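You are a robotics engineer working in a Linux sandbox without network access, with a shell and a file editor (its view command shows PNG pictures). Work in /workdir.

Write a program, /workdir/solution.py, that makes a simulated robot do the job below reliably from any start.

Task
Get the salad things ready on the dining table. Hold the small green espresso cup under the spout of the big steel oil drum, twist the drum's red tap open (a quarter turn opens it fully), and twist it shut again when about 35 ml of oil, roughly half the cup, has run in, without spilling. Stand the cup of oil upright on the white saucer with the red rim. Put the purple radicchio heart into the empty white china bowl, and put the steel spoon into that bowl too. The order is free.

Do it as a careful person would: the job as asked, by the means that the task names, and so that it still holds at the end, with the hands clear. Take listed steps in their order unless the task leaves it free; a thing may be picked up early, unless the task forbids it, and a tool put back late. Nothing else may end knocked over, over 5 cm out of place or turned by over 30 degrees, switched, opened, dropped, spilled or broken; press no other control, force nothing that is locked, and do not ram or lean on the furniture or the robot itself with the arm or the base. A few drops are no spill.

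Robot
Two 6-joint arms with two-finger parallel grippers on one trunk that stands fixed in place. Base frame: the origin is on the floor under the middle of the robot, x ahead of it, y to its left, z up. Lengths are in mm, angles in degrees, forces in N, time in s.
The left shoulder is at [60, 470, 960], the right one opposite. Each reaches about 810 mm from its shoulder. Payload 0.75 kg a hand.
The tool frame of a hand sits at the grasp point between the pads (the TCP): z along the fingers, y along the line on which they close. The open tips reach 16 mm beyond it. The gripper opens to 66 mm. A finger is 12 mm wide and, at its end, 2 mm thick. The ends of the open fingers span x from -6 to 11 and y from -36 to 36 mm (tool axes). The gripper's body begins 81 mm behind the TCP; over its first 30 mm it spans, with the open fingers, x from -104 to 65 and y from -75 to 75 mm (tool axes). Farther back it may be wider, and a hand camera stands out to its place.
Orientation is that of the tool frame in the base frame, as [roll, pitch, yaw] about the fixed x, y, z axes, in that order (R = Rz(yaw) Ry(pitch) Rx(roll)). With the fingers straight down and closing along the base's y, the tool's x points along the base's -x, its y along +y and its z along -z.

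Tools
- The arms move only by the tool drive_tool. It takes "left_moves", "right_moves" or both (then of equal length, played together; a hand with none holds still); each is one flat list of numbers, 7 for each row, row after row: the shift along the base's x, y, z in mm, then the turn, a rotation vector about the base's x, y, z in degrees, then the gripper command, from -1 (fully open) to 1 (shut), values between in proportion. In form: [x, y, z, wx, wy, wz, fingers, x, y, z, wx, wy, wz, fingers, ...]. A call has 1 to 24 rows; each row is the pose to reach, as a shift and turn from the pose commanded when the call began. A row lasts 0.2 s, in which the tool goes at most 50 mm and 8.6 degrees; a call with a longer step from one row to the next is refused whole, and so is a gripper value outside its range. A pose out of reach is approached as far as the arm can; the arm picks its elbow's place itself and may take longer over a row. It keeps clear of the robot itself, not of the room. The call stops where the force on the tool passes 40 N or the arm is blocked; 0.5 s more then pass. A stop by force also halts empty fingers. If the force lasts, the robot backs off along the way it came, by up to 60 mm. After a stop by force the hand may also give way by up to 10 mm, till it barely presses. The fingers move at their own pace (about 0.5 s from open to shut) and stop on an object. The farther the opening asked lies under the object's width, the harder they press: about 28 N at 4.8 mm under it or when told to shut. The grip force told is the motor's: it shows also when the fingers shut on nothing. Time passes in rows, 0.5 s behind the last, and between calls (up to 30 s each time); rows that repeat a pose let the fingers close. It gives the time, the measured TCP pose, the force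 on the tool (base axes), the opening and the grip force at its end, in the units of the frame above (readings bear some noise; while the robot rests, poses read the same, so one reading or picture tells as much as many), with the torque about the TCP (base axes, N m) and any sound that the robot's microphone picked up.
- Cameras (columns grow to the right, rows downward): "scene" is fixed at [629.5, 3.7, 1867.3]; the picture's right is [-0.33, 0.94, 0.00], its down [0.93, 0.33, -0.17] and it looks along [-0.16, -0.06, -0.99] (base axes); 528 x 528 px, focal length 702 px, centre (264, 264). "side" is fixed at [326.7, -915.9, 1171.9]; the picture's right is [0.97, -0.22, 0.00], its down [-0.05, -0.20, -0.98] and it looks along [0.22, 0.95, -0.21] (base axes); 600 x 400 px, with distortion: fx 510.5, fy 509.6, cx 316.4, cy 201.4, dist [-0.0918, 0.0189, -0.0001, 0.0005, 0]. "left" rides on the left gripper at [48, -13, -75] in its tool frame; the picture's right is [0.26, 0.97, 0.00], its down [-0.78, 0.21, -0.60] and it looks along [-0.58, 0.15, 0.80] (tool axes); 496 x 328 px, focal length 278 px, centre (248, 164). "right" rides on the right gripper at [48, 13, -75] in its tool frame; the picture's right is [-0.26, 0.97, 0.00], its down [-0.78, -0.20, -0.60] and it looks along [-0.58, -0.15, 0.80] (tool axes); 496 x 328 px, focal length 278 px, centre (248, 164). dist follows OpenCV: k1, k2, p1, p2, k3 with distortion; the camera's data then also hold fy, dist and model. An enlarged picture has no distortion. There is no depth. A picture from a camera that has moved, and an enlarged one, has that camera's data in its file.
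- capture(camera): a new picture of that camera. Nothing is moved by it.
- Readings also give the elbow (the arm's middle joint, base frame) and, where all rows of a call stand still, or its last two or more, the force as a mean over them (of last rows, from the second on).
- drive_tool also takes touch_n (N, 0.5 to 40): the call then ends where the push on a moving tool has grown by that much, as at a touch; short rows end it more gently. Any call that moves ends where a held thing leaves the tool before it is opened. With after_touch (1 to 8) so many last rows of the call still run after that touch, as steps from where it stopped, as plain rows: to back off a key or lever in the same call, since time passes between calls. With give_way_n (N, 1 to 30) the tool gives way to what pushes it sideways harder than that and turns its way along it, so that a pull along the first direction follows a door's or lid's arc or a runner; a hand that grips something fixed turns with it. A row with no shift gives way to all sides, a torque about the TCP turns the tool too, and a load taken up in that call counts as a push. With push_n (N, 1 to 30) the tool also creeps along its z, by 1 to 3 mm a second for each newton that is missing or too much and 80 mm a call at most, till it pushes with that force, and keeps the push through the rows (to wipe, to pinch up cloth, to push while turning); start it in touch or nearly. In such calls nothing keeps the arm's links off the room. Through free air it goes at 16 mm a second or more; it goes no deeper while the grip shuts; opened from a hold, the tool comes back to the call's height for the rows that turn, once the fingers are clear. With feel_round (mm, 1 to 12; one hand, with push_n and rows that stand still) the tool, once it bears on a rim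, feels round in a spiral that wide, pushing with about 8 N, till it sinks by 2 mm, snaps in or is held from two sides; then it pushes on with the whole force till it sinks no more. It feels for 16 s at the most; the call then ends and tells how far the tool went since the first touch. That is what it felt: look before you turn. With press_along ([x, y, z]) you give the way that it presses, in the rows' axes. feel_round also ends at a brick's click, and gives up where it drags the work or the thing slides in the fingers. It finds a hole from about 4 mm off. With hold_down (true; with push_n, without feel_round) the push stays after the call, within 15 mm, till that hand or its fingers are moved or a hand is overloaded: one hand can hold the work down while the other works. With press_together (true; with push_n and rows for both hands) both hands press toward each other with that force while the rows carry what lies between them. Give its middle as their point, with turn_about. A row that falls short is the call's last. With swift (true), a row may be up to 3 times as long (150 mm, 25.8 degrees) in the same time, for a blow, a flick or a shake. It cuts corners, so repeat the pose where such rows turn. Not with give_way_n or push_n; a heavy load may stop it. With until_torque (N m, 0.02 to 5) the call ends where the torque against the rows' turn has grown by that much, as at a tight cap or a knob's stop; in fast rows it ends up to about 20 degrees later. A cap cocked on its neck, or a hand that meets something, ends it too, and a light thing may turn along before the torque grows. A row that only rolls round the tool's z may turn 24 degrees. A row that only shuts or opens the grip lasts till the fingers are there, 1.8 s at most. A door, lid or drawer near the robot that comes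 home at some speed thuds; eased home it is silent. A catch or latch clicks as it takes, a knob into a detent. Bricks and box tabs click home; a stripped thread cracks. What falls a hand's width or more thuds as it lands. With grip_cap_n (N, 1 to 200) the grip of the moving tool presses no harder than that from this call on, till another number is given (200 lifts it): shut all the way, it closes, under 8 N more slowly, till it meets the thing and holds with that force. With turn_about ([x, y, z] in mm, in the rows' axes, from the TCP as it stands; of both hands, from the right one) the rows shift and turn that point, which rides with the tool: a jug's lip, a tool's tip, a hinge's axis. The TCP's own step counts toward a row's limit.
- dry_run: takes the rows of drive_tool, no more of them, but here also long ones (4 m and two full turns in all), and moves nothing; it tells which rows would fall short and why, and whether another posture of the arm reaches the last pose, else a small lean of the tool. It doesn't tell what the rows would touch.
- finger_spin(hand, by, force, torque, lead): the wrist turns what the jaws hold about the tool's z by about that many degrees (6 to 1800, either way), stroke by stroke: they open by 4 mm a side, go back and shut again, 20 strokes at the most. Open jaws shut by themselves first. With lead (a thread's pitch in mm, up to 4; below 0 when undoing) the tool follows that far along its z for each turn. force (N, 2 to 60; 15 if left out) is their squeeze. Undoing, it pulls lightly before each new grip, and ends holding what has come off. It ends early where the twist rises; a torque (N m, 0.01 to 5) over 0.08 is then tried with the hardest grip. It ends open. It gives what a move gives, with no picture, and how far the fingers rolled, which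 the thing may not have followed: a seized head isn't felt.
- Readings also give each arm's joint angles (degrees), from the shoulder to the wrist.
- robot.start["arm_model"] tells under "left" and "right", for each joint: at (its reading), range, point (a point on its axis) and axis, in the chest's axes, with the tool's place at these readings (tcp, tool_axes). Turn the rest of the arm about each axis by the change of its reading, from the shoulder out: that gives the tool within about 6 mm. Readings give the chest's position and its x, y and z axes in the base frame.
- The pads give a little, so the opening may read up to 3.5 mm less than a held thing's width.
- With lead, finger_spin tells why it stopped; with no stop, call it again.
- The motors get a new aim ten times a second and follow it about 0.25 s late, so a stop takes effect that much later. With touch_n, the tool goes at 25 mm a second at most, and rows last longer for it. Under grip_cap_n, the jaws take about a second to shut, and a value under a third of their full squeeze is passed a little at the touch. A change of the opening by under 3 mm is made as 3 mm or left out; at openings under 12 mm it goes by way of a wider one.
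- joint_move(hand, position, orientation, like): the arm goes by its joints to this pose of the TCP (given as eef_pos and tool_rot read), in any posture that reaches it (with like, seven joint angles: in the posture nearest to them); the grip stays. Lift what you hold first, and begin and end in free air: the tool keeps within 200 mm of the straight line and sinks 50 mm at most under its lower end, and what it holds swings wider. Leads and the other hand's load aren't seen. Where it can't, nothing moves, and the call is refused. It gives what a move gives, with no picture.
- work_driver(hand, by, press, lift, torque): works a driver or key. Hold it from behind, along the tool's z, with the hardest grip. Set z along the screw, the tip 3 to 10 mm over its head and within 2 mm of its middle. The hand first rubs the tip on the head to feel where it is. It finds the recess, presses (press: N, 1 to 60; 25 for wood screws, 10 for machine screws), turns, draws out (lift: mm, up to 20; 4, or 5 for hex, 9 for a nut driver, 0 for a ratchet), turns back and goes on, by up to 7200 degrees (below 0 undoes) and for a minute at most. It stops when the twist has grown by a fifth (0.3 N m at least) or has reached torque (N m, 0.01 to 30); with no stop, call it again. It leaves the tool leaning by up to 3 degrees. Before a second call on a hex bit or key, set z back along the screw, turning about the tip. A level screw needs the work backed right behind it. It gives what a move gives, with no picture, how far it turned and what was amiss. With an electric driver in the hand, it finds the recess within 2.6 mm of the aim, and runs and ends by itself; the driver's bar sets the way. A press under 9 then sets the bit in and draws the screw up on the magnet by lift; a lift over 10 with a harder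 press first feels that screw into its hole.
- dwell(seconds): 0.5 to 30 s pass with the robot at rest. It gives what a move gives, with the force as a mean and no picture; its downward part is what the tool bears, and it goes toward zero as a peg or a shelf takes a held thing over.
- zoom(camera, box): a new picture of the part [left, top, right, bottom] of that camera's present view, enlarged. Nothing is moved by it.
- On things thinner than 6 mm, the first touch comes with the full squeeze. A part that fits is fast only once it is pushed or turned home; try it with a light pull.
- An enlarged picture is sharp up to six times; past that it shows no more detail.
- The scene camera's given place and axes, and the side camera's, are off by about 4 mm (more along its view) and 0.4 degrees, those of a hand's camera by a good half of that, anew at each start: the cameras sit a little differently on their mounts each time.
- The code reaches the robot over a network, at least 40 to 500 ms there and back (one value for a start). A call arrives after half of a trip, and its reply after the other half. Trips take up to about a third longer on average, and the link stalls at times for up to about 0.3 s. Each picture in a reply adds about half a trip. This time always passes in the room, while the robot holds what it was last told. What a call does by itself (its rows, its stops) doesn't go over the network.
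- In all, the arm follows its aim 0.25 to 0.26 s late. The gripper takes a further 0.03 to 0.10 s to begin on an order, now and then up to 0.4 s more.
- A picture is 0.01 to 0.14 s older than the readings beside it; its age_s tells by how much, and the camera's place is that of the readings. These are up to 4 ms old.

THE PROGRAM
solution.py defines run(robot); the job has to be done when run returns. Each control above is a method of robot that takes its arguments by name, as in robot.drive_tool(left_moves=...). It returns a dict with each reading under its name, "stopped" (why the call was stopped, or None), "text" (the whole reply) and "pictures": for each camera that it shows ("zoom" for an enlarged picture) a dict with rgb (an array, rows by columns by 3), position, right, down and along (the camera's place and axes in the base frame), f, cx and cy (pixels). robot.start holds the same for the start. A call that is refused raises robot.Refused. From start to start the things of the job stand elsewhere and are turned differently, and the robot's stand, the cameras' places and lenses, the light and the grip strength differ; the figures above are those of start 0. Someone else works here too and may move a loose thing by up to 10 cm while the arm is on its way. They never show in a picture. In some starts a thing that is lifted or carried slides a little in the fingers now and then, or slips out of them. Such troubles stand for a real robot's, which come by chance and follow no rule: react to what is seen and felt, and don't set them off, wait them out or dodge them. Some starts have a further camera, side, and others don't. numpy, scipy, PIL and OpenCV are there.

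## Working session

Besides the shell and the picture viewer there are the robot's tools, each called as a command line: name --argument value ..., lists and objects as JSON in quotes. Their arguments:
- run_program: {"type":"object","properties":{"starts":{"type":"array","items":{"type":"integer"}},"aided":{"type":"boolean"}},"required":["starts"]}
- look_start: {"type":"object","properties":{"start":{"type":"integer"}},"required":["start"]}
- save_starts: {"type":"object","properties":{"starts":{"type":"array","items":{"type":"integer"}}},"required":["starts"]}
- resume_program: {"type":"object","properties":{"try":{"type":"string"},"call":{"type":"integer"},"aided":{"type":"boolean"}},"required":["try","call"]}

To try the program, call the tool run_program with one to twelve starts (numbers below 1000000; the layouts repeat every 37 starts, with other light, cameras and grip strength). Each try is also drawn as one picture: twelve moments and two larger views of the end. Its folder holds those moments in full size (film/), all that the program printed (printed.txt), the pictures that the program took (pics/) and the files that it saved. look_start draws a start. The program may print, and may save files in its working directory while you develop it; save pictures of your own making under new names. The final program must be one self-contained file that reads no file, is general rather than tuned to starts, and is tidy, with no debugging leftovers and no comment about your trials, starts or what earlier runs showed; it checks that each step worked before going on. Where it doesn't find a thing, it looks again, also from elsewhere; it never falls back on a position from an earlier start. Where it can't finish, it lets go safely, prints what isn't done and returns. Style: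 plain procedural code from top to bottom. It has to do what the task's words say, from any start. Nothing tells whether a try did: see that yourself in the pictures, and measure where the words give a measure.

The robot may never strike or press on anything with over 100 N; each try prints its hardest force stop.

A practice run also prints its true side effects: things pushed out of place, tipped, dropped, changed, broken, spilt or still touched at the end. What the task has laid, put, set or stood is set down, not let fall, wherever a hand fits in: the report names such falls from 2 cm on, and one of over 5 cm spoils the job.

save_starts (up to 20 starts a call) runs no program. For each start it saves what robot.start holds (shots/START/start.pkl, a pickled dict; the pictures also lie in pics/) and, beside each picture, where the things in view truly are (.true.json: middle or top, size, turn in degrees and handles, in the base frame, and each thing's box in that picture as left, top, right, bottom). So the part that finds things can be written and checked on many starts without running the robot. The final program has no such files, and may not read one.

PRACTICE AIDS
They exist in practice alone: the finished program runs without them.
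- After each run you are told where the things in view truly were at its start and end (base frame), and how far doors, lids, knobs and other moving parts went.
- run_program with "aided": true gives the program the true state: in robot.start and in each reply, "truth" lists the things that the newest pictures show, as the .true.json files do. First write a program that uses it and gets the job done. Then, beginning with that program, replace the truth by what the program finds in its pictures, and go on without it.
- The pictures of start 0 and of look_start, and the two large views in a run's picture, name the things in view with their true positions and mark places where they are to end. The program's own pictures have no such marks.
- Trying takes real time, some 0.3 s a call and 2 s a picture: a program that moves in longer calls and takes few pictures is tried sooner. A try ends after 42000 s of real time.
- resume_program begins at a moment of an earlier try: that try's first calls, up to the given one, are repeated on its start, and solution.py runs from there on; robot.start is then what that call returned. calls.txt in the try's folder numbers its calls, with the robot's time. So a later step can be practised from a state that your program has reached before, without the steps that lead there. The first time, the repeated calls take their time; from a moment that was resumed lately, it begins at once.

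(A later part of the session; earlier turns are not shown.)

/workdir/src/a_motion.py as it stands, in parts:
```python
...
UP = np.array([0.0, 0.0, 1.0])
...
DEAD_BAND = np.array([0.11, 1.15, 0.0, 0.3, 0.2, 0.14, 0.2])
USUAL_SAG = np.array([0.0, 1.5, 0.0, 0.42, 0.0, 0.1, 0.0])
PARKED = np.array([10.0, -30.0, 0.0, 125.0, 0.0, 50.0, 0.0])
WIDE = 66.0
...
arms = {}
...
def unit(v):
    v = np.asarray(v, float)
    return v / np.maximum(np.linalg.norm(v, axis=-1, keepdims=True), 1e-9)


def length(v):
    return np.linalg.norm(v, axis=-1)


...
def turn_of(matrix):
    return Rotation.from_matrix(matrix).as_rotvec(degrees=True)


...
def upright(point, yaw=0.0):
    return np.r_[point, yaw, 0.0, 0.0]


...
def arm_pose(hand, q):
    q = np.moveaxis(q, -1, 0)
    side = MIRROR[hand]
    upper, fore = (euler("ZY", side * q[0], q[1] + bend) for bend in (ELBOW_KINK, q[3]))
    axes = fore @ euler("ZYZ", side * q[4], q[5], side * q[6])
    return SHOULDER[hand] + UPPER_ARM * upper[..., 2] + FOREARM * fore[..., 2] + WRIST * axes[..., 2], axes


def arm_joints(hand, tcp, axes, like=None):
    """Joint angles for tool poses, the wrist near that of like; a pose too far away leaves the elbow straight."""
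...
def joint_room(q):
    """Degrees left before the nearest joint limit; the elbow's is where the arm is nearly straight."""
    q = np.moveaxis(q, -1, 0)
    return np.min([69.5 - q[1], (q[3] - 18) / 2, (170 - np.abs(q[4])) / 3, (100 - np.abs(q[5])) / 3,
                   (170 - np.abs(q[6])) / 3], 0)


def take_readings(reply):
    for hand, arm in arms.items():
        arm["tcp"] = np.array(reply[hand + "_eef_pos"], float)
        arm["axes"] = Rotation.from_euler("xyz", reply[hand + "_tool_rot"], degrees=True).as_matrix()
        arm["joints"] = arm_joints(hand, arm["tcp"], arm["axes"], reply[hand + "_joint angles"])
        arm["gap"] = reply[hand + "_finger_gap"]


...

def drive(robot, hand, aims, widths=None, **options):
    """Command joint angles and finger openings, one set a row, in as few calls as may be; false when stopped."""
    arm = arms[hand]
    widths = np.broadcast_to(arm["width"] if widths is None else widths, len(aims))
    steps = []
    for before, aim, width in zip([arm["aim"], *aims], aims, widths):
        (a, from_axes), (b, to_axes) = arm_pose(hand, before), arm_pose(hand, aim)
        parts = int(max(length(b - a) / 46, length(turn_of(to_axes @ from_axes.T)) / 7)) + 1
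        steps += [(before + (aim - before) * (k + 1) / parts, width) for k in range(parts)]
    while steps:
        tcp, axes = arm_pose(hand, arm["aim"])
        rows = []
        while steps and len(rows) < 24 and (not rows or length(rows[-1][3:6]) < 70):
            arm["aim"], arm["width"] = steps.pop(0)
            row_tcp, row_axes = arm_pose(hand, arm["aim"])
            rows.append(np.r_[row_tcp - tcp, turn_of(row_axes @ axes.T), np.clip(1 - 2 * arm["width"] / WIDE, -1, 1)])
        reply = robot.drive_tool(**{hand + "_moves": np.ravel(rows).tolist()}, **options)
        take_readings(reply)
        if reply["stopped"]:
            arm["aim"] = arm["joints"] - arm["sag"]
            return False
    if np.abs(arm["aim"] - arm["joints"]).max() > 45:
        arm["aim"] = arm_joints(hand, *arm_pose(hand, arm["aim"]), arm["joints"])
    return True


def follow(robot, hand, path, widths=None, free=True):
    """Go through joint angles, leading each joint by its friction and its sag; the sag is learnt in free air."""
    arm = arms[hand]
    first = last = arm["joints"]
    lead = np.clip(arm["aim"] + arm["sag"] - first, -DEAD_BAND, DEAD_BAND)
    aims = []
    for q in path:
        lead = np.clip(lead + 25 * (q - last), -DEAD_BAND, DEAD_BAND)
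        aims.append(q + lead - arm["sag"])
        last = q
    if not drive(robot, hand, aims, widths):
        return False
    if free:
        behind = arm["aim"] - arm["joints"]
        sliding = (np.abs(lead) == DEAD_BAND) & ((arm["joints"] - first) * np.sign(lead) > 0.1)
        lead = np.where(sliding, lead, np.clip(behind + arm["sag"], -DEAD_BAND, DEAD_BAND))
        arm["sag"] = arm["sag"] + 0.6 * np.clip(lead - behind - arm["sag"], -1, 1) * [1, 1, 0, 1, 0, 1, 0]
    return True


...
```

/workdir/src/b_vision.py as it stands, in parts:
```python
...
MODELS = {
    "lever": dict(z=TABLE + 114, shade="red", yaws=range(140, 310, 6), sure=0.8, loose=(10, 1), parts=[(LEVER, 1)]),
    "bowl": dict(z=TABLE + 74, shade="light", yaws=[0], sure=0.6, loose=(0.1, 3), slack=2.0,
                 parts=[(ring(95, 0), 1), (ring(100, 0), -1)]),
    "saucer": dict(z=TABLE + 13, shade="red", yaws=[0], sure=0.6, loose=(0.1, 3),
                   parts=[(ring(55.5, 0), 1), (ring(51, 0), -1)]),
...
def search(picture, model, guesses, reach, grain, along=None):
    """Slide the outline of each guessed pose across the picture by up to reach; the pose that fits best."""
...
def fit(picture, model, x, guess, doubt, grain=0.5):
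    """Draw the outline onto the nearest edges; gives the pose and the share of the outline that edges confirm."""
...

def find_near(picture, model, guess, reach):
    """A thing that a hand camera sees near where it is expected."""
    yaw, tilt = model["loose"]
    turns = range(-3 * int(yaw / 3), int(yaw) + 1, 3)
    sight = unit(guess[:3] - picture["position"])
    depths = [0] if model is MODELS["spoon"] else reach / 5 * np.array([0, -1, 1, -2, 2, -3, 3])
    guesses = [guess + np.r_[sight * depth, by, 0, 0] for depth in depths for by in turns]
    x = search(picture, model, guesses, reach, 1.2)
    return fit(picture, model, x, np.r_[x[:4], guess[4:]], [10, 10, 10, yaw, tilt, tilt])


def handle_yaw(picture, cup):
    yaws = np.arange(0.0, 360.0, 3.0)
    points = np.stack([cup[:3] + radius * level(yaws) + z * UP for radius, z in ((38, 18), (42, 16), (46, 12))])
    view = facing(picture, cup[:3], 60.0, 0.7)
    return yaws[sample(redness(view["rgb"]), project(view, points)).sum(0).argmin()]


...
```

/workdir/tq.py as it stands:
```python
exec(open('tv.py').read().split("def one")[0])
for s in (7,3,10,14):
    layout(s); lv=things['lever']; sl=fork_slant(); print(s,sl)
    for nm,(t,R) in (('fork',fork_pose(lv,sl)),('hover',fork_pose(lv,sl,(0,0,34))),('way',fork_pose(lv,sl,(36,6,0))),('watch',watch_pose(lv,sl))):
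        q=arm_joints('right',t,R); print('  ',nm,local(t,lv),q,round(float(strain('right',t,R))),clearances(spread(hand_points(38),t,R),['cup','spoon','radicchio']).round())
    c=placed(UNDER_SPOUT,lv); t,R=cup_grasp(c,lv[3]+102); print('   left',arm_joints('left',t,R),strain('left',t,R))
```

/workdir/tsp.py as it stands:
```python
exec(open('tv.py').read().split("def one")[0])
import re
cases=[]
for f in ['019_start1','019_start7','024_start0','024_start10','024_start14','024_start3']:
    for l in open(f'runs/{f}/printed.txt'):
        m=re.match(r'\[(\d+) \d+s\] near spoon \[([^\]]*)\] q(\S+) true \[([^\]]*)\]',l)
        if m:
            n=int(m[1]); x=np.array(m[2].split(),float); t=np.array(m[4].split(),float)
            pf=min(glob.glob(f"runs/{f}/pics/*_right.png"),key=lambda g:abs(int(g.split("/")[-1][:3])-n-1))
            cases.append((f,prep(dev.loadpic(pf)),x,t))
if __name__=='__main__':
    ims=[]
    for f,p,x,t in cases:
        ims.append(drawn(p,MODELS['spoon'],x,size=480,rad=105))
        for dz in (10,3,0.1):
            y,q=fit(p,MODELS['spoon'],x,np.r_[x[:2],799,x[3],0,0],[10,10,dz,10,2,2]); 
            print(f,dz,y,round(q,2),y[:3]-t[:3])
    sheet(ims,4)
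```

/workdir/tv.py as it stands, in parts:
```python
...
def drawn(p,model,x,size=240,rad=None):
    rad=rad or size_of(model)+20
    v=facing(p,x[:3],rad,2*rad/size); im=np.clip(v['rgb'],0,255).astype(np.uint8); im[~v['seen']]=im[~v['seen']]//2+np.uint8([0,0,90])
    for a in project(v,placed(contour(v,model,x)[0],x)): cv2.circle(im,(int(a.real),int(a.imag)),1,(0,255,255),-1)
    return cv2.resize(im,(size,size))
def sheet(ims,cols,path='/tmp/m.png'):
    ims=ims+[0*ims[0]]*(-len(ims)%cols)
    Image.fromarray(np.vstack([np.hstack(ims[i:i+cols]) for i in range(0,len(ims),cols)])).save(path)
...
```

View /workdir/runs/024_start14/film.png

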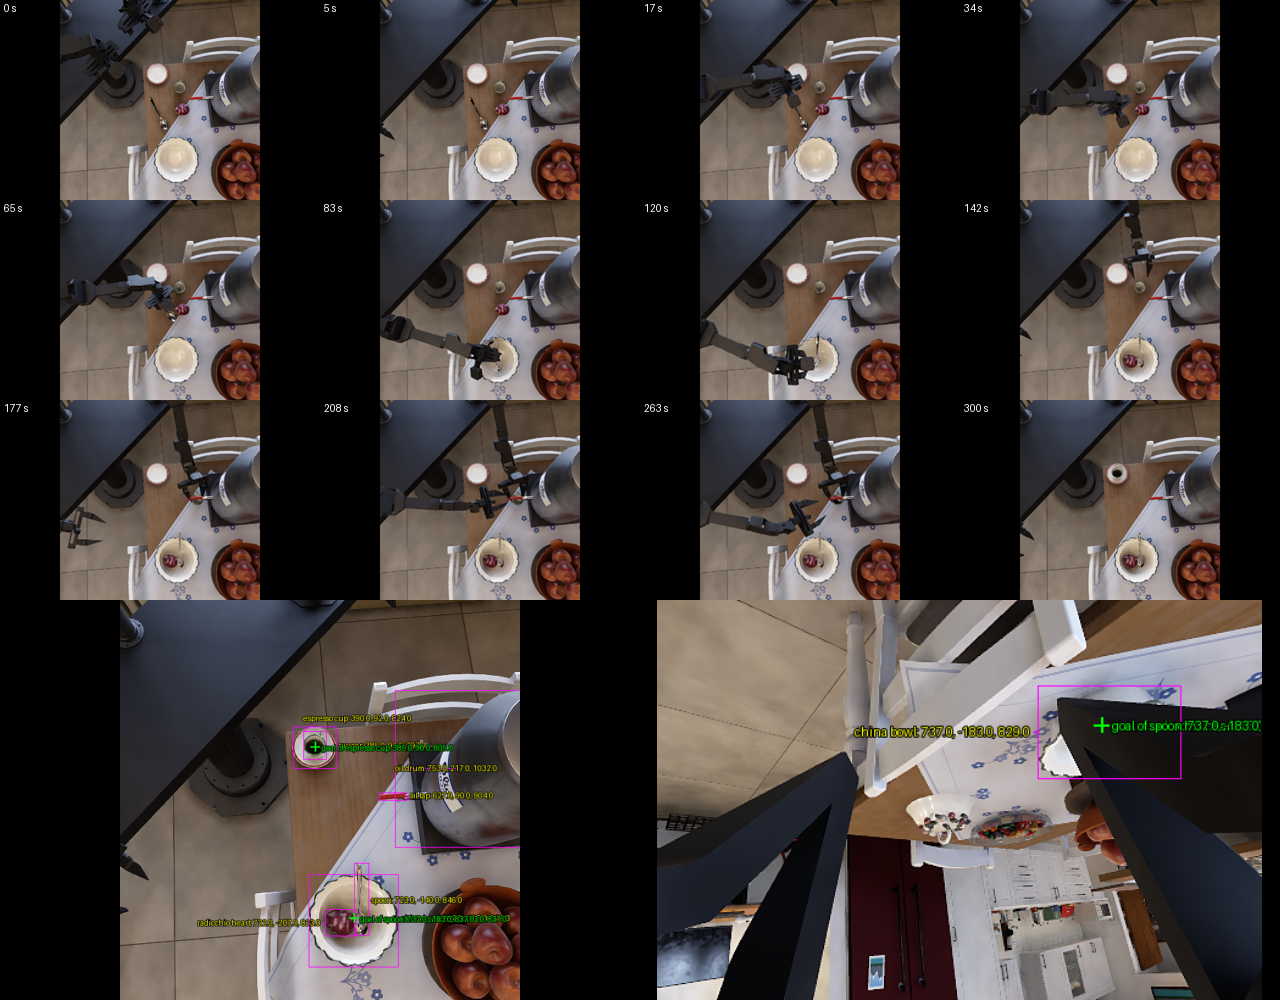

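```bash
cd /workdir && cp -r src old/src_024 && python - <<'E'
import re
p='src/a_motion.py'; s=open(p).read()
s=s.replace('''USUAL_SAG = np.array([0.0, 1.5, 0.0, 0.42, 0.0, 0.1, 0.0])
''','''USUAL_SAG = np.array([0.0, 1.5, 0.0, 0.45, 0.0, 0.1, 0.0])
SAG_SPREAD = np.array([0.1, 0.6, 0.0, 0.3, 0.0, 0.2, 0.0])
''')
s=s.replace('''    return np.min([69.5 - q[1], (q[3] - 18) / 2, (170''','''    return np.min([69.5 - q[1], (q[3] - 24) / 2.5, (170''')
old=s[s.index('def drive('):s.index('def follow(')]
new='''def short_steps(hand, before, aim):
    """Joint angles on the way to an aim, no farther apart than a row can go."""
    (a, from_axes), (b, to_axes) = arm_pose(hand, before), arm_pose(hand, aim)
    if length(b - a) < 46 and length(turn_of(to_axes @ from_axes.T)) < 7.3:
        return [aim]
    middle = (before + aim) / 2
    return short_steps(hand, before, middle) + short_steps(hand, middle, aim)


def drive(robot, hand, aims, widths=None, **options):
    """Command joint angles and finger openings, one set a row, in as few calls as may be; false when stopped."""
    arm = arms[hand]
    widths = np.broadcast_to(arm["width"] if widths is None else widths, len(aims))
    steps = [(q, width) for before, aim, width in zip([arm["aim"], *aims], aims, widths)
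             for q in short_steps(hand, before, aim)]
    while steps:
        tcp, axes = arm_pose(hand, arm["aim"])
        rows = []
        while steps and len(rows) < 24 and (not rows or length(rows[-1][3:6]) < 70):
            aim, width = steps.pop(0)
            row_tcp, row_axes = arm_pose(hand, aim)
            rows.append(np.r_[row_tcp - tcp, turn_of(row_axes @ axes.T), np.clip(1 - 2 * width / WIDE, -1, 1)])
        reply = robot.drive_tool(**{hand + "_moves": np.ravel(rows).tolist()}, **options)
        take_readings(reply)
        arm.update(aim=arm["joints"] - arm["sag"] if reply["stopped"] else aim, width=width)
        if reply["stopped"]:
            return False
    if np.abs(arm["aim"] - arm["joints"]).max() > 45:
        arm["aim"] = arm_joints(hand, *arm_pose(hand, arm["aim"]), arm["joints"])
    return True


'''
s=s.replace(old,new)
s=s.replace('''        arm["sag"] = arm["sag"] + 0.6 * np.clip(lead - behind - arm["sag"], -1, 1) * [1, 1, 0, 1, 0, 1, 0]
''','''        arm["sag"] = np.clip(0.4 * arm["sag"] + 0.6 * (lead - behind), USUAL_SAG - SAG_SPREAD, USUAL_SAG + SAG_SPREAD)
''')
open(p,'w').write(s)

p='src/b_vision.py'; s=open(p).read()
old=s[s.index('def find_near('):s.index('def handle_yaw(')]
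new='''def find_near(picture, model, guess, reach):
    """A thing that a hand camera sees near where it is expected; a shiny one shows no true size, so its height is kept."""
    yaw, tilt = model["loose"]
    shiny = model["shade"] == "any"
    turns = range(-3 * int(yaw / 3), int(yaw) + 1, 3)
    sight = unit(guess[:3] - picture["position"])
    depths = [0] if shiny else reach / 5 * np.array([0, -1, 1, -2, 2, -3, 3])
    guesses = [guess + np.r_[sight * depth, by, 0, 0] for depth in depths for by in turns]
    x = search(picture, model, guesses, reach, 1.2, -UP if shiny else None)
    return fit(picture, model, x, np.r_[x[:4], guess[4:]], [10, 10, 0.1 if shiny else 10, yaw, tilt, tilt])


'''
s=s.replace(old,new); open(p,'w').write(s)
E
cat > tsp2.py <<'E'
exec(open('tsp.py').read().split("if __name__")[0])
ims=[]
rng=np.random.default_rng(0)
for f,p,x,t in cases:
    for k in range(4):
        g=upright(np.r_[t[:2]+rng.uniform(-14,14,2),799],t[3]+rng.uniform(-2,2))
        t0=time.time(); y,q=find_near(p,MODELS['spoon'],g,35.); print(f,y,round(q,2),y[:3]-t[:3],round(time.time()-t0,2))
    ims.append(drawn(p,MODELS['spoon'],y,size=400,rad=125))
sheet(ims,4)
E
python tsp2.py; python tq.py
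```

```text
019_start1 [511.  -91.1 799.  -69.3  -0.7   0.8] 0.88 [ -4.  -10.1   0. ] 0.13
019_start1 [511.  -91.1 799.  -69.3  -0.7   0.9] 0.87 [ -4.  -10.1   0. ] 0.11
019_start1 [511.  -91.1 799.  -69.3  -0.7   0.7] 0.88 [ -4.  -10.1   0. ] 0.11
019_start1 [511.  -91.1 799.  -69.3  -0.7   1. ] 0.87 [ -4.  -10.1   0. ] 0.11
019_start7 [501.  -83.5 799.   19.9  -0.6   0.2] 0.89 [ 2.  -2.5 -0. ] 0.11
019_start7 [501.5 -83.2 799.   19.9  -2.2  -0.1] 0.88 [ 2.5 -2.2 -0. ] 0.11
019_start7 [500.7 -83.5 799.   19.9  -2.   -0.4] 0.9 [ 1.7 -2.5 -0. ] 0.11
019_start7 [500.8 -83.5 799.   19.9  -0.9   0. ] 0.9 [ 1.8 -2.5 -0. ] 0.11
024_start0 [ 542.9 -149.2  799.  -147.7    1.2   -2.3] 0.86 [-3.1 -3.2 -0. ] 0.1
024_start0 [ 540.  -151.1  798.9 -148.1    1.2    1.6] 0.9 [-6.  -5.1 -0.1] 0.11
024_start0 [ 540.2 -151.   798.9 -148.2    1.7    1.9] 0.9 [-5.8 -5.  -0.1] 0.11
024_start0 [ 540.2 -151.   798.9 -148.2    1.8    2.1] 0.89 [-5.8 -5.  -0.1] 0.12
024_start10 [490.1  -3.9 799.   52.7  -1.1   4.1] 0.9 [ 3.1 -5.9 -0. ] 0.13
024_start10 [490.   -4.1 799.   52.6  -2.9   2.1] 0.94 [ 3.  -6.1 -0. ] 0.13
024_start10 [490.5  -3.2 799.   52.5  -3.    2.5] 0.93 [ 3.5 -5.2 -0. ] 0.13
024_start10 [490.3  -3.3 799.   52.6  -3.2   2. ] 0.94 [ 3.3 -5.3 -0. ] 0.13
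024_start14 [527.5 -67.5 799.  -23.   -0.4   3.1] 0.92 [ 1.5 -1.5 -0. ] 0.13
024_start14 [527.6 -67.5 799.  -23.   -0.3   3.1] 0.93 [ 1.6 -1.5 -0. ] 0.13
024_start14 [527.3 -67.4 799.  -23.   -0.3   2.8] 0.94 [ 1.3 -1.4 -0. ] 0.14
024_start14 [527.6 -67.5 799.  -23.   -0.4   3.1] 0.93 [ 1.6 -1.5 -0. ] 0.13
024_start14 [529.3 -19.8 799.  -11.3  -3.5   2.2] 0.76 [ 2.3  0.2 -0. ] 0.13
024_start14 [527.4 -18.7 799.  -10.5  -0.7  -0.4] 0.72 [ 0.4  1.3 -0. ] 0.12
024_start14 [527.4 -18.7 799.  -10.5  -0.7  -0.4] 0.72 [ 0.4  1.3 -0. ] 0.12
024_start14 [530.3 -19.9 799.  -12.1  -4.5   3.3] 0.77 [ 3.3  0.1 -0. ] 0.12
024_start3 [566.9 -36.7 799.   50.6   1.3   0. ] 0.94 [ 9.9 10.3 -0. ] 0.13
024_start3 [566.2 -37.4 799.   50.6   1.4  -0.4] 0.93 [ 9.2  9.6 -0. ] 0.12
024_start3 [567.  -36.6 799.   50.6   1.1  -0.2] 0.94 [10.  10.4 -0. ] 0.13
024_start3 [566.4 -37.3 799.   50.6   1.5  -0.2] 0.96 [ 9.4  9.7 -0. ] 0.13
7 [18. 30.]
   fork [45.2  1.6  5. ] [ 38.9  53.    0.   53.2  53.8  26.  116.5] 0 [ 74.   6.  19.  35.  83. 102. 170. 231. 167.  89. 103.]
   hover [45.2  1.6 39. ] [ 38.9  50.7   0.   51.1  47.1  28.9 124.1] 0 [108.  21.  43.  63.  83. 123. 170. 242. 172. 110. 125.]
   way [81.2  7.6  5. ] [37.8 45.   0.  68.9 69.2 23.2 99.3] 0 [ 74.  13.  51.  65. 119. 133. 189. 246. 138.  83. 105.]
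   watch [80.8 49.4 22.8] [30.8 47.9  0.  62.8 75.5 37.2 88.3] 0 [ 80.  30.  73.  87. 124. 139. 151. 288. 112.  50. 151.]
   left [ 37.5  47.5   0.   81.4  23.5  -9.7 -21. ] 1.0357708625067207e-25
3 [ 1.5 18.3]
   fork [50.8  0.2  2. ] [ 39.1  62.3   0.   42.7  64.3   7.9 113.5] 0 [ 44.  11.  27.  41.  94. 109. 203. 208. 174.  98.  90.]
   hover [50.8  0.2 36. ] [ 39.1  59.5   0.   41.7  44.4  10.2 133.7] 0 [ 78.  21.  47.  66.  94. 129. 203. 213. 191. 114. 106.]
   way [86.8  6.2  2. ] [ 38.   52.9   0.   61.7 126.8  10.1  50.1] 0 [ 44.  17.  61.  72. 131. 142. 219. 229. 161.  96.  97.]
   watch [70.  50.2 28.9] [ 28.3  66.8   0.   28.6  67.1  38.5 105. ] 140 [ 71.  24.  64.  80. 115. 135. 153. 290. 120.  57. 169.]
   left [33.  58.2  0.  59.1  0.5  2.7 -0.5] 8.329249223624237e-26
10 [ 8.  17.9]
   fork [49.3  0.9  1.9] [ 46.8  62.4   0.   42.8  65.1   6.6 113.1] 0 [ 43.   9.  24.  38.  91. 106. 191. 218. 155.  88.  60.]
   hover [49.3  0.9 35.9] [ 46.8  59.6   0.   41.8  42.2   8.9 136.2] 0 [ 77.  21.  45.  64.  91. 126. 191. 224. 174. 105.  82.]
   way [85.3  6.9  1.9] [ 46.2  52.8   0.   62.2 137.    9.5  40.5] 0 [ 43.  19.  58.  70. 127. 138. 212. 239. 140.  84.  58.]
   watch [70.8 48.2 29.3] [37.4 58.8  0.  44.7 77.4 29.4 94.2] 0 [ 71.  24.  65.  81. 115. 135. 151. 288. 119.  54. 137.]
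   left [ 30.3  41.9   0.   93.6  -8.6 -15.6   7. ] 1.2206658344966554e-26
14 [ 5.7 18.9]
   fork [49.8  0.7  2.2] [ 42.5  62.1   0.   42.8  61.9   8.8 115.7] 0 [ 46.  10.  25.  40.  92. 107. 195. 215. 163.  91. 110.]
   hover [49.8  0.7 36.2] [ 42.5  59.3   0.   41.6  44.1  11.2 133.8] 0 [ 80.  21.  46.  65.  92. 127. 195. 220. 182. 108. 124.]
   way [85.8  6.7  2.2] [ 41.7  52.5   0.   62.  122.2  10.1  54.4] 0 [ 46.  18.  59.  72. 128. 139. 216. 235. 149.  88. 112.]
   watch [71.4 49.2 28.3] [32.7 61.5  0.  38.9 71.6 34.1 99.5] 0 [ 72.  24.  65.  81. 116. 135. 152. 289. 121.  54. 178.]
   left [31.8 49.1  0.  78.2 -8.2 -7.3  7.5] 5.762260777550388e-26
```

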